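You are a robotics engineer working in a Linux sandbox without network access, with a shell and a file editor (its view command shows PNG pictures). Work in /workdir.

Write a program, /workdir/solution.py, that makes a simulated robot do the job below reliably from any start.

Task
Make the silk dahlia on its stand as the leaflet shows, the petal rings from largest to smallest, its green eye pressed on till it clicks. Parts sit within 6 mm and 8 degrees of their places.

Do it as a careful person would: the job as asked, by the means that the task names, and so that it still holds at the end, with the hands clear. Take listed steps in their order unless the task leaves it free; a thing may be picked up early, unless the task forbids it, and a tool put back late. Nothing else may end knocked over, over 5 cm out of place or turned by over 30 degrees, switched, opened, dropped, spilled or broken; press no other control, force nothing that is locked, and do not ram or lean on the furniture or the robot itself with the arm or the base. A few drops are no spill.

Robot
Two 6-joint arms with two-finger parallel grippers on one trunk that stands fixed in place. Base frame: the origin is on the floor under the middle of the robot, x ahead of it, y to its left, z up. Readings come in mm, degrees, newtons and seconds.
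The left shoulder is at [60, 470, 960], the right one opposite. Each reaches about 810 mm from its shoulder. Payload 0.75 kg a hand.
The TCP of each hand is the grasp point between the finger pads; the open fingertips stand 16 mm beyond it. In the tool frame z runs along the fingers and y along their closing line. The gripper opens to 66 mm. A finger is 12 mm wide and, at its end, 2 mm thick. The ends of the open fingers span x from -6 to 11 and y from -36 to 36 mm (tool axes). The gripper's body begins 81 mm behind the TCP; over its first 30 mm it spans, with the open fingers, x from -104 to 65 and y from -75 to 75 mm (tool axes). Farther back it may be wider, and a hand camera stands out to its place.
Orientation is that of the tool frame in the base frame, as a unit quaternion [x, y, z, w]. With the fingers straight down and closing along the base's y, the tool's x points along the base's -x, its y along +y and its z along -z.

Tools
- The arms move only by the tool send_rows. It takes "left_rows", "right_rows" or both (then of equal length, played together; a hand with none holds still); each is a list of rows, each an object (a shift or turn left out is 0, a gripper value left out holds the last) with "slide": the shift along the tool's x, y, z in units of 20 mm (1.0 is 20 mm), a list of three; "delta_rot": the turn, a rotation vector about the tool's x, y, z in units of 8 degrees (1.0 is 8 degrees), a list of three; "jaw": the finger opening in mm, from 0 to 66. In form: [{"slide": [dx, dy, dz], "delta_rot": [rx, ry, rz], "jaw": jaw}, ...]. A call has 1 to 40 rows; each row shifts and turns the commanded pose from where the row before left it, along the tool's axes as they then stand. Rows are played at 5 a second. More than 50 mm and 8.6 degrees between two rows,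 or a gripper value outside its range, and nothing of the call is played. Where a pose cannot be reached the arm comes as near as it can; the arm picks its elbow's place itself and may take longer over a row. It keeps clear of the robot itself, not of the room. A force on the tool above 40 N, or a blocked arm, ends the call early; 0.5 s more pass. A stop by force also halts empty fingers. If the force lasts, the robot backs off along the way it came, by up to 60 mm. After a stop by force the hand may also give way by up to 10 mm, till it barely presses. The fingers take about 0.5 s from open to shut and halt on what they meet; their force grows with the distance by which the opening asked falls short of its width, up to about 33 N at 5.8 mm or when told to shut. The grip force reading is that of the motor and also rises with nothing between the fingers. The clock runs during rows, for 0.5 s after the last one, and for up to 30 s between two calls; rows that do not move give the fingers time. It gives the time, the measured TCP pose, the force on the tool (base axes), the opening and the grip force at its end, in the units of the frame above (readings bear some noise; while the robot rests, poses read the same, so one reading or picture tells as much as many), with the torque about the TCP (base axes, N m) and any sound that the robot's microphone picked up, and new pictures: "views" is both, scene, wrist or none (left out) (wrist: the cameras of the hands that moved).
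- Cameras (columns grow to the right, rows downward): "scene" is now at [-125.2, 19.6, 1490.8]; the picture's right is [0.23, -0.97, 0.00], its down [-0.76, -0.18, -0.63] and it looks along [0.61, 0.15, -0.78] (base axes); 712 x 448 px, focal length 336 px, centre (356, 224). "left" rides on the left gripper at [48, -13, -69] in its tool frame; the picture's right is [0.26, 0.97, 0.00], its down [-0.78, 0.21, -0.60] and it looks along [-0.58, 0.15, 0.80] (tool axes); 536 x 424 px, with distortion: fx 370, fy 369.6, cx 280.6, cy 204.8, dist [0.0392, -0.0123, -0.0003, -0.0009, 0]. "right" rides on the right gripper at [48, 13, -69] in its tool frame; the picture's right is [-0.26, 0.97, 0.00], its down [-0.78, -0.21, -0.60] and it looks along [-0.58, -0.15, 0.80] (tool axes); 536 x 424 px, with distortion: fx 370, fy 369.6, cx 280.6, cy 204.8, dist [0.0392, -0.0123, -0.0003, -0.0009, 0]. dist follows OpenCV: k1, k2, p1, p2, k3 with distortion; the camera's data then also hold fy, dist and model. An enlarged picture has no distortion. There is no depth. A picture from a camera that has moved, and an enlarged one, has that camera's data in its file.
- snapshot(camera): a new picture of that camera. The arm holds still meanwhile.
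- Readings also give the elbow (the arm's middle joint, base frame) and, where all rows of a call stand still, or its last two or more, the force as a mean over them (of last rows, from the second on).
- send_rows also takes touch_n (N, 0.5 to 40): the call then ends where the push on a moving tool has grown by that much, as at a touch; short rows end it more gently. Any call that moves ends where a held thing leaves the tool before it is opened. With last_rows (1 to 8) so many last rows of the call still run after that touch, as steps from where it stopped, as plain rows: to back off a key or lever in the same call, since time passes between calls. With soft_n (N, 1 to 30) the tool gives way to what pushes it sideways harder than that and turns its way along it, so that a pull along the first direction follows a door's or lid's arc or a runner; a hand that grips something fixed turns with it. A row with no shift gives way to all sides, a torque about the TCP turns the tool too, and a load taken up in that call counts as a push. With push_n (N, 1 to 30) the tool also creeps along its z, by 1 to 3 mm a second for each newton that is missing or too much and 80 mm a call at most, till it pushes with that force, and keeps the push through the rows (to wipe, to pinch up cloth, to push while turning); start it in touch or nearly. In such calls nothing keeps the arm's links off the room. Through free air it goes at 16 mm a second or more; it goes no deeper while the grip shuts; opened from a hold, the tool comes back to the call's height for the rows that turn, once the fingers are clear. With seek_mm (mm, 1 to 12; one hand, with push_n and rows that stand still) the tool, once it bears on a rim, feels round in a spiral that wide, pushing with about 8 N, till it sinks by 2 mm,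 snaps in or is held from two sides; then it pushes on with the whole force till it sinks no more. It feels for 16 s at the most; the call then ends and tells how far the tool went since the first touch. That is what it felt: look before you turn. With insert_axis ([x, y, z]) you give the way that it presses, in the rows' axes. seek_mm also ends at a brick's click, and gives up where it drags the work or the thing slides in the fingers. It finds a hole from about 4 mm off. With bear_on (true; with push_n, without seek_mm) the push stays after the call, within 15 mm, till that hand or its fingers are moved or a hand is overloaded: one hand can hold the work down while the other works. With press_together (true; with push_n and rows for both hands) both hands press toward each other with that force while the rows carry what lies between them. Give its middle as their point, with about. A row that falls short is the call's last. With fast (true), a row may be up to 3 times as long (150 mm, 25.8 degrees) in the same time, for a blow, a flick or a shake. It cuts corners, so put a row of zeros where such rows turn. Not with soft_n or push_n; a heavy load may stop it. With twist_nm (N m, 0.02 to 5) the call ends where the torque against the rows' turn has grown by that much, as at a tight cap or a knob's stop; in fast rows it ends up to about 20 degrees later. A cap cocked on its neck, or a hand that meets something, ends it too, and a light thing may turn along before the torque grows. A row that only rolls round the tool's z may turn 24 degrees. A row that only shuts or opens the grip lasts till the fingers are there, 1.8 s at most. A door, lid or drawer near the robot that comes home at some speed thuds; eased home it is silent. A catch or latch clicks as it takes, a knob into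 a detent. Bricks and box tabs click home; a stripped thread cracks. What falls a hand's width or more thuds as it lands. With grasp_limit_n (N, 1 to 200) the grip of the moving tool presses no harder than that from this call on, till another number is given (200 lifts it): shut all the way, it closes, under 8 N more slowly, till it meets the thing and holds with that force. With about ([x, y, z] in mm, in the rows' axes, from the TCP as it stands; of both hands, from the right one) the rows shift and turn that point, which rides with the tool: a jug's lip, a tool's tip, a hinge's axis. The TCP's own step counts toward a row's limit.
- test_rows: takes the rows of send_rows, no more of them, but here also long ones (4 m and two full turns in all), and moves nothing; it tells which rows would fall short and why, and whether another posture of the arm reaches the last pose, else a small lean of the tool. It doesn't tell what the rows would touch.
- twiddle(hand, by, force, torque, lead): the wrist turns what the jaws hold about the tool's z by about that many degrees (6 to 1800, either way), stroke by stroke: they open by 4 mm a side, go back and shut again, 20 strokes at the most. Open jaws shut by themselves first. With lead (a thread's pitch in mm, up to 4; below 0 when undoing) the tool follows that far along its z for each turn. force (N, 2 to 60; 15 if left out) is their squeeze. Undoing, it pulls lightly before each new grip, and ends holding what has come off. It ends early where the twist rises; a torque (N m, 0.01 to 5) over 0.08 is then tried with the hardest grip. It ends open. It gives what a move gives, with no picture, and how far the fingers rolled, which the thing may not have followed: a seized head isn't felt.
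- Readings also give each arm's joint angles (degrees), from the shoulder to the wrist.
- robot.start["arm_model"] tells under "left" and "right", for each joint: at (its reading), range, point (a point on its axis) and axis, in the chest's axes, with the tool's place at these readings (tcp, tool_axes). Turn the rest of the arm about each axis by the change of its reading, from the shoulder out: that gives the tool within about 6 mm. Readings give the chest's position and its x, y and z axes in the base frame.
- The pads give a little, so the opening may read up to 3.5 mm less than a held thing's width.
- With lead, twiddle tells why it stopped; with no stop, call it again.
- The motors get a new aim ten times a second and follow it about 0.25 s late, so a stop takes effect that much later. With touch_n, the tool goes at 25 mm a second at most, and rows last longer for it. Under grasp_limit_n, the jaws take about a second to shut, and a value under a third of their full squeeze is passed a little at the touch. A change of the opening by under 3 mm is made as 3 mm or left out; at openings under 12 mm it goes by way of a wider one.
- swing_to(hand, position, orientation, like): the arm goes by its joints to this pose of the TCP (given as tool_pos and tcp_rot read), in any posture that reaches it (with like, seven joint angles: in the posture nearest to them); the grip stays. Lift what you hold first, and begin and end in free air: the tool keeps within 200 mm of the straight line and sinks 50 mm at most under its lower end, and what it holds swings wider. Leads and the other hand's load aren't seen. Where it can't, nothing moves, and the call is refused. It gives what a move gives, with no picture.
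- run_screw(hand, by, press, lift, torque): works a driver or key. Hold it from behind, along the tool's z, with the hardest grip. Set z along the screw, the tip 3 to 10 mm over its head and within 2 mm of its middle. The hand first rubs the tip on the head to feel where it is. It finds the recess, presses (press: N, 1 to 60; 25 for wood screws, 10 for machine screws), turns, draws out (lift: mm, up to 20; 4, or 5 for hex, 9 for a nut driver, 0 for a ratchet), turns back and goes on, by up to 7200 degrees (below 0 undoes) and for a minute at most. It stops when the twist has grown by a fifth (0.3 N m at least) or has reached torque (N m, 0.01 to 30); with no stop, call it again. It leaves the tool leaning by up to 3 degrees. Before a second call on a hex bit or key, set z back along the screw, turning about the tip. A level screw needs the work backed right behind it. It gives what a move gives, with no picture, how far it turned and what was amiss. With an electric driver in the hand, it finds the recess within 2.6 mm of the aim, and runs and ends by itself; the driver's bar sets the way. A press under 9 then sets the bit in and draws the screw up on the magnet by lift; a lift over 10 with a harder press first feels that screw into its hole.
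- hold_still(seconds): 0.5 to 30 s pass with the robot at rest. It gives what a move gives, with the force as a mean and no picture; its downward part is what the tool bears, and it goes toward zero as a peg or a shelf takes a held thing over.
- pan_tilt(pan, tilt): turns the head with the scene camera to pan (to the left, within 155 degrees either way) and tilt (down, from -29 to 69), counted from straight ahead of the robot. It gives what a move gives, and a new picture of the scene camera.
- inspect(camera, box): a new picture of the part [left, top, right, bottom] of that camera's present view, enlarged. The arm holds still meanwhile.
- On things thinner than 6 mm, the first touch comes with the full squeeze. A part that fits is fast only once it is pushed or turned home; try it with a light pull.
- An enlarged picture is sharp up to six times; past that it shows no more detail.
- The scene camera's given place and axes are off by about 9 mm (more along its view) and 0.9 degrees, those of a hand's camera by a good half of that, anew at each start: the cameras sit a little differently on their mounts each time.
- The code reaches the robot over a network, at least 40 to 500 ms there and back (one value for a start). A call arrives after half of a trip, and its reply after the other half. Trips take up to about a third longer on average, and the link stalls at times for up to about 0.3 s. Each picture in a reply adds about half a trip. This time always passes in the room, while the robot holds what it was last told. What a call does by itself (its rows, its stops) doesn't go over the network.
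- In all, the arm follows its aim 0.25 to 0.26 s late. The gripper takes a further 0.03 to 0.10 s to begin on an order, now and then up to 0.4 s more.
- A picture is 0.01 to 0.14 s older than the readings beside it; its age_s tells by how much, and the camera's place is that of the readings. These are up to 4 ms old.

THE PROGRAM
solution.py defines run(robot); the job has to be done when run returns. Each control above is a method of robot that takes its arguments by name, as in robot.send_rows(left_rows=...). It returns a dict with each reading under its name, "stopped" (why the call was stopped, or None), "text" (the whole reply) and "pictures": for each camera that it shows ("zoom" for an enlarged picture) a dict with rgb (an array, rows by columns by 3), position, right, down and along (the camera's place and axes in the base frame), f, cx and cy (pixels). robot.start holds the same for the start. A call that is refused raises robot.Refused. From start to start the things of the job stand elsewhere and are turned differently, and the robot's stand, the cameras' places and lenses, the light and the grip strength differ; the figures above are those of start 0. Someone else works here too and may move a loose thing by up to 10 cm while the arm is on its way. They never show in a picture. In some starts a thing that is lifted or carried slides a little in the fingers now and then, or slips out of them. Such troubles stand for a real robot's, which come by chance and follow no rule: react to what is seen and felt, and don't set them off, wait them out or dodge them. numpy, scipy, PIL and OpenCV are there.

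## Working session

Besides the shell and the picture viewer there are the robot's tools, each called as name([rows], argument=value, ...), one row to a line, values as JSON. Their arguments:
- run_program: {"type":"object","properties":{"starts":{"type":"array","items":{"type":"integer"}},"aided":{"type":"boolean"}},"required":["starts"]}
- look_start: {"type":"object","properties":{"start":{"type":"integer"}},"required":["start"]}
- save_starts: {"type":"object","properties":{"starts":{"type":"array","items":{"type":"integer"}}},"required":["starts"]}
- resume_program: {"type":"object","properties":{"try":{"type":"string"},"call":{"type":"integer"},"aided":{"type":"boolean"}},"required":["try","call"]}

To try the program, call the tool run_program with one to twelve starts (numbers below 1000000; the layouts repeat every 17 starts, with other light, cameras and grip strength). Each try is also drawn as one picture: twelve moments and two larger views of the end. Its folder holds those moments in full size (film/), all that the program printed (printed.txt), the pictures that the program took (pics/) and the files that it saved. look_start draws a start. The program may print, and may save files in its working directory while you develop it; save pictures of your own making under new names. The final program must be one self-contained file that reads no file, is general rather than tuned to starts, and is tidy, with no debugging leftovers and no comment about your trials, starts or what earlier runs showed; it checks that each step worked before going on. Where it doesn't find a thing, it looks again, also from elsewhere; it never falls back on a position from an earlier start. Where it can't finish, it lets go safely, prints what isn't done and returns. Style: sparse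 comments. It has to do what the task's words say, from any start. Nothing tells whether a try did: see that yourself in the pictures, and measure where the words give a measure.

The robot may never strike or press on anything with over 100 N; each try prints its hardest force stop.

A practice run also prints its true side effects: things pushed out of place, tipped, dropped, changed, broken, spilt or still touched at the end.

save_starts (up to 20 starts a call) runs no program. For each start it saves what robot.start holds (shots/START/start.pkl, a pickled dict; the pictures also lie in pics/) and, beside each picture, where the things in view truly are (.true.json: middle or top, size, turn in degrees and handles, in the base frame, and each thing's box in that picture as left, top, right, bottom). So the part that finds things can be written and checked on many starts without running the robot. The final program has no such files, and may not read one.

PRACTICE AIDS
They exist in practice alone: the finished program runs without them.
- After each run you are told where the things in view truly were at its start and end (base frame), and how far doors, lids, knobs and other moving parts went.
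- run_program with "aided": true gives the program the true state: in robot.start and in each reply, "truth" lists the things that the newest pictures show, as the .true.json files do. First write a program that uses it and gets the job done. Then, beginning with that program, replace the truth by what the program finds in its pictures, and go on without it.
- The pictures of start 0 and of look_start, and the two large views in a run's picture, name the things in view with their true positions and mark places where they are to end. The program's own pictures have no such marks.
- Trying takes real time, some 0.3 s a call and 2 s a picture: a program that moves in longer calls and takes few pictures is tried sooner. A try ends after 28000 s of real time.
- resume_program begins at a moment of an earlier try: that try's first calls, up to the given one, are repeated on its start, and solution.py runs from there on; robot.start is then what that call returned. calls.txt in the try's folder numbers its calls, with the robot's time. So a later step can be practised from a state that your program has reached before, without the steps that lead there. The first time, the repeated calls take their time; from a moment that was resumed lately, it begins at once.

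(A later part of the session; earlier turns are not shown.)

```bash
cd /workdir && cat src/a_motion.py src/b_plan.py
```

```text
import copy
import itertools

import cv2
import numpy as np
from scipy import ndimage
from scipy.optimize import least_squares, linear_sum_assignment
from scipy.spatial.transform import Rotation

UP = np.array([0.0, 0.0, 1.0])
HANDS = ("left", "right")


class Trouble(Exception):
    """A step did not work."""


def unit(v):
    v = np.asarray(v, float)
    return v / np.linalg.norm(v, axis=-1, keepdims=True)


def norm(v):
    return np.linalg.norm(v, axis=-1)


def turn(vector):
    return Rotation.from_rotvec(vector, degrees=True).as_matrix()


def turn_of(matrix):
    return Rotation.from_matrix(matrix).as_rotvec(degrees=True)


def angle(a, b):
    return np.degrees(np.arccos(np.clip(np.sum(unit(a) * unit(b), -1), -1, 1)))


def turn_onto(a, b):
    axis = np.cross(a, b)
    return turn(unit(axis) * angle(a, b)) if norm(axis) > 1e-9 else np.eye(3)


def heading(degrees):
    a = np.radians(degrees)
    return np.stack([np.cos(a), np.sin(a), np.zeros_like(a)], -1)


def across(v, axis):
    return v - np.sum(v * axis, -1, keepdims=True) * axis


def cross_axes(axis):
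    u = unit(np.cross(axis, [0, 1, 0] if abs(axis[1]) < 0.9 else [1, 0, 0]))
    return u, np.cross(axis, u)


def leaning(axis, toward, lean):
    """Tool axes with the fingers leaning off -axis and the hand camera on top."""
    toward = unit(across(toward, axis))
    c, s = np.cos(np.radians(lean)), np.sin(np.radians(lean))
    x, z = toward * c + axis * s, toward * s - axis * c
    return np.stack([x, np.cross(z, x), z], -1)


def leanings(axis, leans):
    """Tool axes for these leans toward all sides, and the lean of each."""
    return np.array([leaning(axis, toward, lean) for lean in leans for toward in circle(0, axis, 1, 72)]), np.repeat(leans, 72)


def lean_of(axis):
    """The lean of the fingers against an axis that is given in the tool's frame."""
    return np.degrees(np.arctan2(axis[0], -axis[2]))


class Arm:
    """Kinematics, and moves that allow for the sag and friction of the joints."""

    LOW = np.array([-170, -100, 16, -168, -100, -170.0])
    HIGH = np.array([170, 67, 170, 168, 120, 170.0])

    def __init__(self, robot, hand):
        self.robot, self.hand = robot, hand
        model = robot.start["arm_model"][hand]
        points = np.array(model["point"]) + robot.start["chest position"]
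        tcp = np.array(model["tcp"]) + robot.start["chest position"]
        self.shoulder = points[1]
        self.links = norm(np.diff([points[1], points[3], points[5], tcp], axis=0))
        self.crook = np.degrees(np.arctan2(60, 300))
        self.signs = np.array([-1, 1, 1, -1, 1, -1] if hand == "left" else [1] * 6)
        self.side = 1 if hand == "left" else -1
        self.zero, self.aim, self.bias, self.offset = np.zeros(6), np.zeros(6), np.zeros(3), np.zeros(3)
        self.read(robot.start)
        self.fix, self.way, self.heard_click = np.zeros((6, 2)), np.zeros(6), False
        self.aim = self.q + self.slack(self.q)[0]
        self.doubt = np.tile(np.diag([0.3, 0.15]) ** 2, (6, 1, 1))

    def read(self, reply):
        name = self.hand + "_"
        self.reply = reply
        self.width = reply[name + "gripper_width"]
        self.force = np.array(reply[name + "contact_force"], float)
        self.motors = np.array(reply[name + "joint angles"])[[0, 1, 3, 4, 5, 6]] * self.signs
        self.told = np.array(reply[name + "tool_pos"], float), Rotation.from_quat(reply[name + "tcp_rot"]).as_matrix()
        self.locate(self.told[0] + self.bias, self.told[1])

    def locate(self, p, R):
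        """The true pose from one that the motors give."""
        self.motors = self.ik(p + self.offset, R, self.motors)
        self.correct(self.zero)

    def correct(self, zero, shift=0.0):
        """Set the joints' offsets, and shift the whole arm."""
        self.aim, self.zero = self.aim + zero - self.zero, zero
        self.shoulder, self.offset = self.shoulder + shift, self.offset + shift
        self.q = self.motors + self.zero
        self.p, self.R = self.fk(self.q)

    def chain(self, q):
        """Elbow, wrist, TCP and tool axes."""
        q = np.asarray(q, float)
        out = heading(q[..., 0])
        upper, fore = np.radians(q[..., 1:2] + self.crook), np.radians(q[..., 1:2] + q[..., 2:3])
        elbow = self.shoulder + self.links[0] * (out * np.sin(upper) + UP * np.cos(upper))
        wrist = elbow + self.links[1] * (out * np.sin(fore) + UP * np.cos(fore))
        R = self.forearm(q[..., 0], q[..., 1] + q[..., 2])
        R = R @ Rotation.from_euler("ZYZ", q[..., 3:], degrees=True).as_matrix()
        return elbow, wrist, wrist + self.links[2] * R[..., 2], R

    @staticmethod
    def forearm(waist, slope):
        return Rotation.from_euler("ZY", np.stack([waist, slope], -1), degrees=True).as_matrix()

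    def fk(self, q):
        return self.chain(q)[2:]

    def ik(self, p, R, near=None):
        """Joint angles, elbow up; out of reach the elbow comes out straight."""
        a, b, c = self.links
        w = p - c * R[..., 2] - self.shoulder
        far = np.minimum(norm(w), a + b - 1e-6)
        waist = np.degrees(np.arctan2(w[..., 1], w[..., 0]))
        slope = np.degrees(np.arctan2(norm(w[..., :2]), w[..., 2]))
        upper = slope - np.degrees(np.arccos(np.clip((a * a + far * far - b * b) / (2 * a * far), -1, 1)))
        fore = slope + np.degrees(np.arccos(np.clip((b * b + far * far - a * a) / (2 * b * far), -1, 1)))
        M = np.swapaxes(self.forearm(waist, fore), -1, -2) @ R
        wrist = np.degrees([np.arctan2(M[..., 1, 2], M[..., 0, 2]), np.arccos(np.clip(M[..., 2, 2], -1, 1)),
                            np.arctan2(M[..., 2, 1], -M[..., 2, 0])])
        q = np.stack([waist, upper - self.crook, fore - upper + self.crook, *wrist], -1)
        if near is None:
            return q
        both = np.array([q, q * [1, 1, 1, 1, -1, 1] + [0, 0, 0, 180, 0, 180]])
        both = near + (both - near + 180) % 360 - 180
        return both[np.argmin(norm(both - near))]

    def margin(self, q):
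        return np.minimum(q - self.zero - self.LOW, self.HIGH - q + self.zero).min(-1)

    def slack(self, q):
        """Sag and half the friction band of each joint, in degrees of command."""
        load = norm((self.chain(q)[1] - self.shoulder)[:2]) / 420
        sag = np.array([0, -load, -0.5 * np.sin(np.radians(q[1] + q[2])), 0, -0.05, 0])
        band = np.array([0.12, 0.35 + 0.38 * load, 0.43, 0.2, 0.2, 0.22])
        return sag + self.fix[:, 0], np.maximum(band + self.fix[:, 1], 0.03)

    def rows(self, start, goal):
        """The fewest rows from one aim to another, and the aim after each."""
        count = int(np.abs(goal - start).max() / 12)
        while True:
            count += 1
            aims = np.linspace(start, goal, count + 1)
            p, R = self.fk(aims - self.zero)
            slides = np.einsum("nji,nj->ni", R[:-1], np.diff(p, axis=0))
            turns = turn_of(np.swapaxes(R[:-1], 1, 2) @ R[1:])
            if norm(slides).max() < 46 and norm(turns).max() < 8.3:
                return [({"slide": (slide / 20).tolist(), "delta_rot": (spin / 8).tolist()}, aim)
                        for slide, spin, aim in zip(slides, turns, aims[1:])]

    def send(self, aims, jaw=None, rest=1, **options):
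        aims = [self.aim, *aims]
        steps = [step for pair in zip(aims, aims[1:]) for step in self.rows(*pair)] + [({}, aims[-1]) for _ in range(rest)]
        if jaw is not None:
            steps[0][0]["jaw"] = float(np.clip(jaw, 0, 66))
        for first in range(0, len(steps), 40):
            rows, aims = zip(*steps[first:first + 40])
            self.read(self.robot.send_rows(**{self.hand + "_rows": list(rows)}, **options))
            self.aim = aims[-1]
            self.heard_click |= any(word in str(self.reply.get("heard")) for word in ("snap", "click"))
            if self.reply["stopped"] or "out of reach" in self.reply["text"]:
                self.aim, self.way = self.q, np.zeros(6)
                self.doubt[:, 0, 0] += 1
                raise Trouble(self.reply["stopped"] or "the arm fell short of a pose")

    def follow(self, path, jaw=None, **options):
        """Go through joint angles; each joint's command leads by its friction."""
        start, path = self.q, np.array(path)
        ways = np.diff(np.vstack([start, path]), axis=0)
        ways = np.clip(ways * len(path) / [0.03, 0.03, 0.04, 0.1, 0.1, 0.1], -1, 1)
        aims = []
        for q, way in zip([start, *path], [ways[0], *ways]):
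            sag, band = self.slack(q)
            aims.append(q + sag + band * way)
        self.way = ways[-1]
        self.send(aims, jaw, **options)
        self.learn(path[-1] - self.q, ways[-1], norm(path[-1] - start))

    def learn(self, short, way, travel):
        """Update each joint's sag and friction; a stretched arm tells little about them."""
        bend = np.sin(np.radians(np.clip(1.5 * (self.q[2] - self.crook), 3, 90)))
        noise = np.array([0.1, 0.1 / bend, 0.18 / bend, 0.4, 0.3 / bend, 0.4]) ** 2
        for j in range(6):
            self.doubt[j] += np.diag([0.03 ** 2 + min(0.008 * travel, 0.3) ** 2, 0.01 ** 2])
            if abs(way[j]) == 1:
                h = np.array([1, way[j]])
                gain = self.doubt[j] @ h / (h @ self.doubt[j] @ h + noise[j])
                self.fix[j] += gain * np.clip(short[j], -2, 2)
                self.doubt[j] -= np.outer(gain, h @ self.doubt[j])

    def line(self, p, R, step):
        spin = turn_of(R @ self.R.T)
        count = int(max(norm(p - self.p) / step, norm(spin) / 6)) + 1
        path = [self.q]
        for s in np.arange(1, count + 1) / count:
            path.append(self.ik(self.p + (p - self.p) * s, turn(spin * s) @ self.R, path[-1]))
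        return np.array(path[1:])

    def move(self, p, R=None, step=20, **options):
        path = self.line(np.asarray(p, float), self.R if R is None else R, step)
        if self.margin(path).min() < min(self.margin(self.q), 0) - 3.5:
            raise Trouble("a pose is out of reach")
        self.follow(path, **options)

    def rise(self, height):
        """Go straight up, and inward as far as the arm's length calls for."""
        goals = self.p + UP * height - heading(self.q[0]) * np.linspace(0, 2 * height, 15)[:, None]
        self.move(goals[np.argmax(np.minimum(self.ik(goals, self.R)[:, 2], 21))], step=10)

    def creep(self, goal, point, way=-UP, within=0.4):
        """A short step of a point of the tool: onward with the arm, sideways with the wrist, whose friction is least."""
        miss = goal - self.at(point)
        p, R = self.fk(self.q + 0.01 * np.eye(6)[3:5])
        step = np.linalg.solve(np.vstack([(p + R @ point - self.at(point)) / 0.01, way]).T, miss)
        if norm(across(miss, way)) < within:
            step = np.array([0, 0, miss @ way])
        p, R = self.fk(self.aim)
        aim = self.ik(p + way * max(step[2], 0), R, self.aim)
        aim[3:5] += 0.8 * step[:2]
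        turning = np.where(np.abs(aim - self.aim) > 0.06, np.sign(aim - self.aim), self.way)
        aim[3:5] += 0.125 * (turning - self.way)[3:5] * step[:2].any()
        self.way = turning
        self.send(np.linspace(self.aim, aim, int(norm(miss) / 4) + 2)[1:])

    def lower(self, goal, point, heights, way=-UP, within=0.4):
        """Creep through these heights over the goal; False if something blocks the way."""
        for height in heights:
            self.creep(goal - way * height, point, way, within)
            if self.force[2] > 6.5:
                return False
        return True

    def hover(self, goal, point, height, within, way=-UP):
        for _ in range(8):
            if self.aside(goal, point, way) > within:
                self.creep(goal - way * height, point, way)

    def reach_for(self, goal, point, clear, way):
        """Line up at a clear height and creep to the goal; gives by how much the point stays short."""
        self.lower(goal, point, [clear + 4, clear + 1], way)
        self.hover(goal, point, clear, 0.9, way)
        free = self.lower(goal, point, np.linspace(clear, 0, int(clear / 3.5) + 2)[1:], way, 0.7)
        for _ in range(4):
            if free and ((goal - self.at(point)) @ way > 0.7 or self.aside(goal, point, way) > 1.2):
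                free = self.lower(goal, point, [0], way, 0.7)
        return (goal - self.at(point)) @ way

    def sink(self, goal, point, depth):
        """Go down past the goal in small steps; False if the load lands there."""
        for _ in range(9):
            height = (self.at(point) - goal)[2]
            if height < -depth or not self.lower(goal, point, [height - 2.5], within=0.9 if height > 1 else 5):
                break
        return (self.at(point) - goal)[2] < -depth

    def unload(self):
        """Take the push off the tool, so that it doesn't jump when it comes free."""
        if self.force[2] > 4:
            self.follow([self.q])

    def aside(self, goal, point, way=-UP):
        return norm(across(goal - self.at(point), way))

    def at(self, point):
        return self.p + self.R @ point

    def arc(self, start, goal):
        (p0, R0), (p1, R1) = self.fk(start), self.fk(goal)
        count = int(max(norm(p1 - p0) / 35, np.abs(goal - start).max() / 7)) + 1
        return np.linspace(start, goal, count + 1)[1:]

    def swing(self, q):
        p, R = self.fk(q - self.zero)
        self.read(self.robot.swing_to(hand=self.hand, position=p.tolist(),
                                      orientation=Rotation.from_matrix(R).as_quat().tolist(),
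                                      like=np.insert(q * self.signs, 2, 0).tolist()))
        self.aim = np.array(q, float)

    def grip(self, jaw, **options):
        self.send([], jaw, rest=2, **options)


TABLE = 740.0
BOARD, STAND_TOP = TABLE + 8, TABLE + 40
AREA = (200, 1000), (-650, 660)
PARK = np.array([0, -35, 115, 0, 90, 0.0])
# The hand as balls in tool axes: x, y, z, radius.
HAND_BALLS = np.array(
    [(0, s * y, z, r) for s in (-1, 1) for y, z, r in ((20, -25, 19), (24, -52, 28), (28, -90, 28), (58, -90, 26))]
    + [(52, 0, -76, 27), (-84, 12, -112, 26), (-84, -12, -112, 26), (-50, 0, -115, 24), (0, 0, -92, 30),
       (0, 0, -130, 38), (0, 0, -165, 38), (0, 0, -200, 42)], float)
NO_LOAD = np.array([[0, 0, 8, 8.0]])


def gap_to(points, posts):
    """Distance from points to upright posts (x, y, radius, top); below zero inside."""
    gap = np.full(points.shape[:-1], np.inf)
    for x, y, radius, top in posts:
        aside, above = norm(points[..., :2] - [x, y]) - radius, points[..., 2] - top
        gap = np.minimum(gap, np.hypot(np.maximum(aside, 0), np.maximum(above, 0)) + np.minimum(np.maximum(aside, above), 0))
    return gap


def body(arm, q, load=np.zeros((0, 4))):
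    """Centres and radii of the balls that make up the forearm, the hand and its load."""
    elbow, wrist, tcp, R = arm.chain(np.atleast_2d(q))
    balls = np.vstack([HAND_BALLS, load])
    hand = tcp[:, None] + np.einsum("nij,kj->nki", R, balls[:, :3])
    links = wrist[:, None] + (elbow - wrist)[:, None] * np.linspace(0.15, 1, 6)[:, None]
    return np.concatenate([hand, links], 1), np.r_[balls[:, 3], [38] * 6]


def shadow(arm, q):
    """An arm as posts for the other one to keep off."""
    points, radii = body(arm, q, NO_LOAD)
    return [(x, y, radius + 10, z + radius + 10) for (x, y, z), radius in zip(points[0], radii)]


def clearance(arm, q, posts, load=np.zeros((0, 4))):
    """Least gap between the arm with its load and the table, the wall, the robot's platform or the posts."""
    points, radii = body(arm, q, load)
    x, y, z = np.moveaxis(points, -1, 0)
    platform = np.hypot(np.maximum(x - 180, 0), np.maximum(z - 836, 0))
    gap = np.min([z - BOARD, y - AREA[1][0], platform, gap_to(points, [*posts, (*arm.shoulder[:2], 75, 1000)])], 0)
    return (gap - radii).min(1)


def rate_poses(arm, p, R, posts):
    """Joint angles and a cost for each pose; the cost is infinite where it can't be used."""
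    q = arm.ik(p, R)
    gap, margin = clearance(arm, q, posts), arm.margin(q)
    cost = (np.maximum(25 - gap, 0) / 8) ** 2 + (np.maximum(14 - margin, 0) / 5) ** 2
    cost += (np.maximum(32 - q[:, 4], 0) / 7) ** 2 + (q[:, 3] / 70) ** 2
    return q, np.where((gap > 3) & (margin > 0) & (q[:, 4] > 12), cost, np.inf)


def route(arm, goal, posts, load=NO_LOAD):
    """A path of joint angles to the goal that keeps off the posts, by lifting the hand or else by tucking the arm in."""
    def lifted(q, height):
        p, R = arm.fk(q)
        path = [q]
        for z in np.arange(p[2] + 30, height + 30, 30):
            for pull in (0, 15, 30, 60):
                spot = np.r_[p[:2], min(z, height)] - heading(q[0]) * pull
                step = arm.ik(spot, R, path[-1])
                if arm.margin(step) > 0:
                    p = spot
                    path.append(step)
                    break
        return path

    ends = arm.fk(np.array([arm.q, goal]))[0]
    tight = clearance(arm, [arm.q, goal], posts, load)
    best = None
    for tuck, height in itertools.product((0, 0.3, 0.7), (0, 830, 880, 930, 970, 1000, 1030, 1060, 1100, 1150)):
        rise, fall = lifted(arm.q, height), lifted(goal, height)[::-1]
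        turns = [q + tuck * (PARK - q) * [0, 1, 1, 0, 0, 0] for q in (rise[-1], fall[0]) if tuck]
        corners = [rise[-1], *turns, fall[0]]
        path = np.array([*rise[1:], *(q for pair in zip(corners, corners[1:]) for q in arm.arc(*pair)), *fall[1:]])
        dense = np.linspace(np.vstack([arm.q, path[:-1]]), path, 4)[1:].reshape(-1, 6)
        tcp = arm.fk(dense)[0]
        away = norm(tcp[:, None, :2] - ends[:, :2])
        spare = clearance(arm, dense, posts, load) - np.minimum((tight + 0.5 * away).min(1) - 4, 25)
        spare = min(spare.min(), (tcp[:, 2] - np.minimum((ends[:, 2] + away).min(1) - 5, 825)).min())
        if best is None or spare > best[0] + 1:
            best = spare, path
        if spare >= 0:
            break
    return best[1]
```

```bash
cd /workdir && cat src/c_view.py src/d_find.py
```

```text
class Camera:
    """A pinhole camera."""

    def __init__(self, eye, axes, f, middle, size):
        self.eye, self.axes, self.f = np.array(eye, float), np.array(axes, float), f
        self.middle, self.size = np.array(middle), np.array(size)

    def depth(self, points):
        return (points - self.eye) @ self.axes[2]

    def scale(self, point):
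        """Pixels a millimetre."""
        return self.f / self.depth(point)

    def project(self, points):
        local = (np.asarray(points) - self.eye) @ self.axes.T
        return self.middle + self.f * local[..., :2] / local[..., 2:]

    def ray(self, pixels):
        local = (np.asarray(pixels) - self.middle) / self.f
        return local @ self.axes[:2] + self.axes[2]

    def on_plane(self, pixels, point, normal=UP):
        ray = self.ray(pixels)
        return self.eye + ray * ((point - self.eye) @ normal / (ray @ normal))[..., None]

    def shows(self, pixels):
        return ((pixels > 1) & (pixels < self.size - 1)).all(-1)

    def box(self, points, border=0.0):
        """The box round these points, for an enlarged picture."""
        points = np.atleast_2d(points)
        pixels, border = self.project(points), border * self.scale(points.mean(0))
        low, high = pixels.min(0) - border, pixels.max(0) + border
        half = np.clip(((high - low) / self.size).max(), 1 / 6, 1) * self.size / 2
        middle = np.clip((low + high) / 2, half, self.size - half)
        return np.r_[middle - half, middle + half].tolist()


class View(Camera):
    """A picture with its camera."""

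    def __init__(self, pic):
        rgb = pic["rgb"]
        super().__init__(pic["position"], [pic["right"], pic["down"], pic["along"]], pic["f"],
                         [pic["cx"], pic["cy"]], rgb.shape[1::-1])
        self.rgb = cv2.GaussianBlur(rgb.astype(np.float32), (0, 0), 0.8)

    def colours(self, pixels):
        grid = (pixels - 0.5).astype(np.float32).reshape(len(pixels), -1, 2)
        found = cv2.remap(self.rgb, grid, None, cv2.INTER_LINEAR, borderMode=cv2.BORDER_REPLICATE)
        return found.reshape(pixels.shape[:-1] + (3,))

    def edges(self, pixels, normals, reach):
        """Offset and strength of the sharpest colour step along each normal."""
        steps = np.arange(-reach - 1, reach + 1.01, 0.5)
        strip = self.colours(pixels[:, None] + normals[:, None] * steps[:, None])
        slope = norm(strip[:, 4:] - strip[:, :-4]) / 2
        peak = np.clip(slope.argmax(1), 1, slope.shape[1] - 2)
        a, b, c = (slope[np.arange(len(peak)), peak + k] for k in (-1, 0, 1))
        offset = steps[peak + 2] + 0.25 * np.clip((a - c) / np.minimum(a - 2 * b + c, -1e-6), -2, 2)
        return offset, b * ((b >= a) & (b >= c) & self.shows(pixels))


def circle(centre, axis, radius, count=48):
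    u, v = cross_axes(axis)
    a = np.arange(count)[:, None] * 2 * np.pi / count
    return centre + radius * (u * np.cos(a) + v * np.sin(a))


def line_outline(view, lines):
    a, b = view.project(lines[:, 0]), view.project(lines[:, 1])
    return (a + b) / 2, unit(b - a)[:, ::-1] * [1, -1]


def circle_lines(centre, axis, radius, count=48):
    points = circle(centre, axis, radius, count)
    return np.stack([points, np.roll(points, -1, 0)], 1)


def hull_lines(view, corners, closed, step):
    """A convex shape's outline in short pieces, without the edges between corners from `closed` on."""
    pixels = view.project(corners)
    hull = cv2.convexHull(pixels.astype(np.float32), returnPoints=False).ravel()
    lines = []
    for a, b in zip(hull, np.roll(hull, -1)):
        if min(a, b) < closed:
            count = int(norm(pixels[a] - pixels[b]) / view.scale(corners[a]) / step) + 1
            points = np.linspace(corners[a], corners[b], count + 1)
            lines += zip(points[:-1], points[1:])
    return np.array(lines)


def turned_lines(view, top, axis, profile, step, open_end=False):
    """The outline of a convex turned shape, given as (radius, depth below its top)."""
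    corners = np.vstack([circle(top - axis * depth, axis, radius) for radius, depth in profile])
    return hull_lines(view, corners, len(corners) - 48 * open_end, step)


def fit_shape(views, shape, top, axis, reaches, doubt=(10, 5)):
    """Shift and tilt shape(view, top, axis) onto the edges; also gives the share of it that lies on one.

    The doubt about the given pose is in mm and degrees."""
    first = top, axis
    for reach in reaches:
        marks = []
        for view in views:
            lines = shape(view, top, axis)
            pixels, normals = line_outline(view, lines)
            offset, strength = view.edges(pixels, normals, reach)
            good = strength > 1.0
            marks.append((view, lines.mean(1)[good] - top, (pixels + normals * offset[:, None])[good], normals[good], len(good)))
        sides = np.array(cross_axes(axis))

        def misses(x):
            R = turn(x[3:] @ sides)
            return np.concatenate([np.sum((view.project(top + x[:3] + points @ R.T) - pixels) * normals, 1)
                                   for view, points, pixels, normals, _ in marks])

        def errors(x):
            miss = misses(x) / max(0.6, reach / 6)
            return np.r_[np.sign(miss) * np.sqrt(np.log1p(miss ** 2)), (top + x[:3] - first[0]) / doubt[0],
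                         np.degrees(turn(x[3:] @ sides) @ axis - first[1]) / doubt[1]]

        x = least_squares(errors, np.zeros(5), max_nfev=15, xtol=1e-4, ftol=1e-4).x
        share = np.sum(np.abs(misses(x)) < 1.3) / sum(mark[4] for mark in marks)
        top, axis = top + x[:3], turn(x[3:] @ sides) @ axis
    return top, axis, share


RAYS = 192
STEM_LENGTH, KNOB, TIP_HEIGHT = 178.0, 122.0, 143.5  # the knob counts down from the tip, the tip up from the stand
STEM_TIP = ((1, 0), (2.46, 3.5), (2.46, 8))
PROFILES = {"yellow": ((10.9, -4.9), (14.9, -2.8), (14.9, -1.6), (8.7, 8.8)),
            "green": ((1, 0), (2.5, 3.5), (6.4, KNOB), (6.4, KNOB + 11), (2.5, STEM_LENGTH))}
EYE_PROFILE = ((3, 0.3), (6.2, 1.4), (8, 3.7), (8, 13.4), (7.4, 14))


def edge_field(view, scale):
    """Edge directions as doubled angles, with strong edges counting no more than clear ones."""
    small = cv2.resize(view.rgb, None, fx=scale, fy=scale, interpolation=cv2.INTER_AREA)
    small = cv2.GaussianBlur(np.log(small + 25), (0, 0), 0.6)
    gx, gy = (cv2.Sobel(small, cv2.CV_32F, *d) / 8 for d in ((1, 0), (0, 1)))
    field = np.dstack([(gx * gx - gy * gy).sum(2), (2 * gx * gy).sum(2)])
    return field / (norm(field)[..., None] + 0.03 ** 2)


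def candidates(view, guess, axes, shape, detail, spread, sizes=(0.92, 1, 1.08), count=5):
    """Places and axes near the guess at which a shape fits the edges best; detail is in mm."""
    scale = min(1.0, 1 / view.scale(guess) / detail)
    field = edge_field(view, scale)
    middle = view.project(guess)
    best, which, tried = np.full(field.shape[:2], -9, np.float32), np.zeros(field.shape[:2], int), []
    for axis in axes:
        pixels, normals = line_outline(view, shape(view, guess, axis))
        doubled = np.stack([normals[:, 0] ** 2 - normals[:, 1] ** 2, 2 * normals[:, 0] * normals[:, 1]], 1)
        for size in sizes:
            cells = np.round((pixels - middle)[:, ::-1] * scale * size).astype(int)
            half = np.abs(cells).max()
            kernel = np.zeros((2 * half + 1, 2 * half + 1, 2), np.float32)
            np.add.at(kernel, tuple(cells.T + half), doubled / len(cells))
            score = sum(cv2.filter2D(field[..., k], -1, kernel[..., k], borderType=cv2.BORDER_CONSTANT) for k in (0, 1))
            which[score > best] = len(tried)
            best = np.maximum(best, score)
            tried.append((axis, size))
    rows, columns = np.nonzero((best == ndimage.maximum_filter(best, 7)) & (best > 0.12))
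    pixels = (np.stack([columns, rows], 1) + 0.5) / scale
    near = np.nonzero(norm(pixels - middle) < spread * view.scale(guess))[0]
    found = []
    for i in near[np.argsort(-best[rows[near], columns[near]])][:count]:
        axis, size = tried[which[rows[i], columns[i]]]
        found.append((view.eye + view.ray(pixels[i]) * view.depth(guess) / size, axis))
    return found


def axes_round(axis, most):
    """Directions that cover a cone about the axis."""
    u, v = cross_axes(axis)
    found = [axis]
    for tilt in np.arange(14, most + 1, 14):
        for a in np.linspace(0, 2 * np.pi, int(tilt / 2.4), endpoint=False):
            found.append(turn((u * np.cos(a) + v * np.sin(a)) * tilt) @ axis)
    return found


def circle_poses(view, pixels, radius):
    """The two (centre, axis) of a circle of this radius that is seen through these pixels."""
    ahead = unit(view.ray(pixels.mean(0)))
    frame = np.array([*cross_axes(ahead), ahead])
    local = view.ray(pixels) @ frame.T
    x, y = (local[:, :2] / local[:, 2:]).T
    a, b, c, d, e = np.linalg.lstsq(np.stack([x * x, 2 * x * y, y * y, 2 * x, 2 * y], 1), np.ones(len(x)), rcond=None)[0]
    (low, mid, high), vectors = np.linalg.eigh([[a, b, d], [b, c, e], [d, e, -1]])
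    if not low < 0 < mid:
        return []
    along, aside = vectors[:, 0] * np.sign(vectors[2, 0]) @ frame, vectors[:, 2] @ frame
    s, c = np.sqrt((high - mid) / (high - low)), np.sqrt((mid - low) / (high - low))
    return [(view.eye + radius * (k * low * s * aside + high * c * along) / np.sqrt(-low * high), -k * s * aside - c * along)
            for k in (-1, 1)]


def first_edges(view, centre, axis, start, end):
    """Going from one radius of a plain face to another, the radius at which its colour first changes, all round."""
    radii = np.linspace(start, end, int(abs(end - start) * view.scale(centre) * 2) + 8)
    strip = view.colours(view.project(centre + circle(0, axis, 1, RAYS)[:, None] * radii[:, None]))
    slope = norm(np.gradient(ndimage.gaussian_filter(strip, (1.5, 1.5, 0), mode=("wrap", "nearest", "nearest")), axis=1))
    most, grain = slope.max(1, keepdims=True), np.median(slope[:, :len(radii) // 4])
    ridge = (slope == ndimage.maximum_filter1d(slope, 9, 1)) & (slope > np.clip(3 * grain + 0.12, 0.03 * most, 0.7 * most))
    peak = ridge[:, 1:-1].argmax(1) + 1
    a, b, c = (slope[np.arange(RAYS), peak + k] for k in (-1, 0, 1))
    found = start + (peak + 0.5 * (a - c) / np.minimum(a - 2 * b + c, -1e-9)) * (radii[1] - start)
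    return np.where(ridge[:, 1:-1].any(1), found, 0)


def rounded(radii, width):
    """The radii of the ellipse that most of these lie on."""
    a = np.arange(RAYS) * 2 * np.pi / RAYS
    waves = np.stack([np.ones(RAYS), np.cos(a), np.sin(a), np.cos(2 * a), np.sin(2 * a)], 1)
    spacings = np.array([[0, 2, 4, 6, 8], [0, 1.25, 2.5, 3.75, 5], [0, 1, 2, 5, 6.5], [0, 1.5, 3.3, 4.8, 7.3]]) * RAYS / 10
    picks = (np.arange(RAYS)[:, None, None] + spacings.astype(int)).reshape(-1, 5) % RAYS
    fits = np.linalg.solve(waves[picks], radii[picks][..., None])[..., 0] @ waves.T
    fit = fits[np.argmax(np.sum((radii > 0) / (1 + ((fits - radii) / width) ** 2), 1))]
    for _ in range(4):
        weight = 1 / (1 + ((fit - radii) / width) ** 2)
        fit = waves @ np.linalg.lstsq(waves * weight[:, None], radii * weight, rcond=None)[0]
    return fit


def fit_bore(view, centre, axis, bore, face):
    """Both poses of a bore's rim in a flat, plain face, and a mark up to 1."""
    for _ in range(3):
        pixel = 1 / view.scale(centre)
        found = first_edges(view, centre, axis, bore + 1.9, bore - 1.3)
        radii = rounded(found, 0.7 * pixel)
        rim = view.project(centre + circle(0, axis, 1, RAYS) * radii[:, None])
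        poses = circle_poses(view, rim, bore) if np.abs(radii - bore).max() < 2.2 else []
        if not poses:
            return [(centre, axis)] * 2, 0.0
        poses.sort(key=lambda pose: -pose[1] @ axis)
        centre, axis = poses[0]
    outer = first_edges(view, centre, axis, (bore + face) / 2, face + 1.2)
    return poses, np.mean(np.abs(found - radii) < pixel) * min(1, 0.4 + np.mean(np.abs(outer - face) < 0.3 + pixel))


def find_bore(view, guess, axis, bore, face, spread, tilt):
    def shape(view, top, axis):
        return np.vstack([circle_lines(top, axis, radius, 96) for radius in (bore, face)])

    best = [(guess, axis)] * 2, 0.0
    found = candidates(view, guess, axes_round(axis, tilt), shape, bore / 5, spread)
    for centre, start in [*found, (guess, axis), *((centre, axis) for centre, _ in found)]:
        poses, mark = fit_bore(view, centre, start, bore, face)
        if mark > best[1] and 0.8 < view.depth(poses[0][0]) / view.depth(guess) < 1.25:
            best = sorted(poses, key=lambda pose: -pose[1] @ axis), mark
        if best[1] > 0.85:
            break
    return best


def find_shape(view, guess, axes, shape, detail, spread, fits=None, tilt=3, count=8):
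    """The best fit of a shape near the guess, as (top, axis, share); `fits` can turn a fit down."""
    best = guess, axes[0], 0.0
    for top, axis in candidates(view, guess, axes, shape, detail, spread, (0.96, 1, 1.04), count):
        reach = max(4, int(1.5 * detail * view.scale(guess)))
        found = fit_shape([view], shape, top, axis, (reach, max(2, reach // 2), 2), (0.02 * view.depth(guess), tilt))
        if found[2] > best[2] and (fits is None or fits(view, *found[:2])):
            best = found
        if best[2] > 0.85:
            break
    return best


def tip_lines(view, top, axis):
    return np.vstack([circle_lines(top, axis, 1, 48), turned_lines(view, top, axis, STEM_TIP, 0.35, True)])


def hole_lines(view, top, axis):
    return np.vstack([circle_lines(top, axis, 4.5), circle_lines(top - 2 * axis, axis, 3.0, 32)])


def rim_lines(view, top, axis):
    return circle_lines(top, axis, 50, 96)


def eye_lines(view, middle, axis):
    return turned_lines(view, middle + 7 * axis, axis, EYE_PROFILE, 1)


def find_eye(view, middle, axes, spread, tilt):
    """Fit the eye's outline to the patch of its own hue."""
    hue, saturation, _ = cv2.split(cv2.cvtColor(view.rgb / 255, cv2.COLOR_RGB2HSV))
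    rows, columns = np.indices(hue.shape)
    near = norm(np.dstack([columns, rows]) - view.project(middle)) < (spread + 4) * view.scale(middle)
    lime = near & (np.abs(hue - 74) < 17) & (saturation > 0.4)
    if not lime.any():
        return middle, axes[0], 0.0
    patch = copy.copy(view)
    likeness = np.clip(1.6 - np.abs(hue - np.median(hue[lime])) / 11, 0, 1) * np.clip((saturation - 0.15) / 0.2, 0, 1)
    patch.rgb = np.dstack([120 * cv2.GaussianBlur(likeness, (0, 0), 1)] * 3)
    best = middle, axes[0], 0.0
    for axis in axes:
        found = find_shape(patch, middle, [axis], eye_lines, 0.8, spread, tilt=tilt, count=2)
        if found[2] > best[2] + 0.03:
            best = found
    return best


def is_green(view, top, axis):
    red, green, blue = np.median(view.colours(view.project(circle(top, axis, 0.6, 16))), 0)
    return green > 0.97 * red and 0.36 * green < blue < 0.9 * green


FEATURES = {"stem's tip": (tip_lines, 0.14, 0.66, is_green),
            "stand's hole": (hole_lines, 0.6, 0.42, None)}


def greenness(colours):
    red, green, blue = np.moveaxis(colours, -1, 0)
    return (green - np.maximum(red, blue)) / (red + green + blue + 10)


def find_rod(view, guess):
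    """How far the stem lies to the side of the guess, and that side's direction."""
    side, offsets = unit(np.cross(UP, guess - view.eye)), np.arange(-30, 30, 0.1)
    green = greenness(view.colours(view.project(guess + side * offsets[:, None] + UP * np.arange(-10, 11)[:, None, None])).mean(0))
    labels, count = ndimage.label(green > 0.6 * np.percentile(green, 30) + 0.4 * green.max())
    runs = [offsets[labels == label] for label in range(1, count + 1)]
    middles = [run.mean() for run in runs if 3.5 < np.ptp(run) < 15]
    if not middles or green.max() < 0.03:
        raise Trouble("the stem's foot is not to be seen")
    return min(middles, key=abs), side


def find_leaves(view, top, axis):
    """The direction of a collar's leaves."""
    ways = circle(0, axis, 1, 72)
    green = greenness(view.colours(view.project(top - axis * 14 + ways[:, None] * np.arange(22, 50, 3)[:, None]))) > 0.02
    return ways[np.argmax(ndimage.gaussian_filter1d(green.mean(1).reshape(2, -1).sum(0), 3, mode="wrap"))]


def petal_span(view, top, axis):
    """The width of a pink ring, about nine tenths of its size."""
    radii = np.arange(15, 85)
    pixels = view.project(top + circle(0, axis, 1, 96)[:, None] * radii[:, None])
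    red, green, blue = np.moveaxis(view.colours(pixels), -1, 0)
    pink = (red + blue - 2 * green) / (red + green + blue + 10)
    ends = np.argmax(pink < 0.6 * np.percentile(pink[:, 5], 25), 1)
    seen = view.shows(pixels[np.arange(96), ends]) & (ends > 0)
    return 2 * np.median(radii[ends[seen]]) if seen.any() else 2 * radii[-1]


def outline_planes(view, colour, guess):
    """Planes through the camera that touch the patch of this colour nearest the guess, as outward normal and offset."""
    hue, saturation, _ = cv2.split(cv2.cvtColor(view.rgb / 255, cv2.COLOR_RGB2HSV))
    low, high, least = {"yellow": (28, 58, 0.74), "green": (56, 150, 0.25)}[colour]
    mask = ndimage.binary_opening((hue > low) & (hue < high) & (saturation > least))
    labels = ndimage.label(ndimage.binary_dilation(mask, iterations=4))[0] * mask
    rows, columns = np.nonzero(mask & (np.bincount(labels.ravel())[labels] > 100 * view.scale(guess) ** 2))
    if not len(rows):
        return np.zeros((0, 4))
    pixels = np.stack([columns, rows], 1).astype(np.float32) + 0.5
    nearest = np.argmin(norm(pixels - view.project(guess)))
    hull = cv2.convexHull(pixels[labels[rows, columns] == labels[rows[nearest], columns[nearest]]])[:, 0]
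    normals = unit(np.cross(view.ray(np.roll(hull, -1, 0)), view.ray(hull)))
    return np.c_[normals, normals @ view.eye][view.shows(hull) & np.roll(view.shows(hull), -1)]


def fit_outline(planes, profile, guess):
    """The top and axis of a turned shape that touches the planes, and how far off them it is."""
    def misses(x):
        along = planes[:, :3] @ unit(x[3:])
        reach = np.max([radius * np.sqrt(1 - along ** 2) - depth * along for radius, depth in profile], 0)
        return np.r_[planes[:, :3] @ x[:3] + reach - planes[:, 3], norm(x[3:]) - 1, (x[:3] - guess) / 300]

    fits = [least_squares(misses, np.r_[guess + axis * profile[-1][1] / 2, axis], loss="soft_l1", f_scale=0.5)
            for axis in (UP, -UP, *circle(0, UP, 1, 6))]
    best = min(fits, key=lambda fit: fit.cost)
    return best.x[:3], unit(best.x[3:]), np.abs(best.fun).mean()


def likely_axis(seen, sight, before, noise, square):
    """A tilt hardly shows from straight ahead: weigh what is seen against what was known. Pads hold a cylinder square."""
    lean, side = np.radians(np.meshgrid(lean_of(before) + np.arange(-60, 60.1, 0.5), np.arange(-40, 40.1, 0.5)))
    axes = np.stack([np.sin(lean) * np.cos(side), np.sin(side), -np.cos(lean) * np.cos(side)], -1).reshape(-1, 3)
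    flat = across(np.vstack([seen, axes]), sight)
    squash = (flat[:, :, None] * flat[:, None]).reshape(-1, 9) / 2
    cost = (norm(squash[1:] - squash[0]) / noise) ** 2 + 3 * np.log1p((angle(axes, before) / 2.5) ** 2)
    return axes[np.argmin(cost + 4 * square * np.log1p((axes[:, 1] / 0.025) ** 2))]


def crossing(rays):
    """The point nearest to rays given as (start, direction), and its greatest distance from one."""
    blocks = [np.eye(3) - np.outer(unit(way), unit(way)) for _, way in rays]
    point = np.linalg.solve(sum(blocks), sum(block @ start for block, (start, _) in zip(blocks, rays)))
    return point, max(norm(block @ (point - start)) for block, (start, _) in zip(blocks, rays))
```

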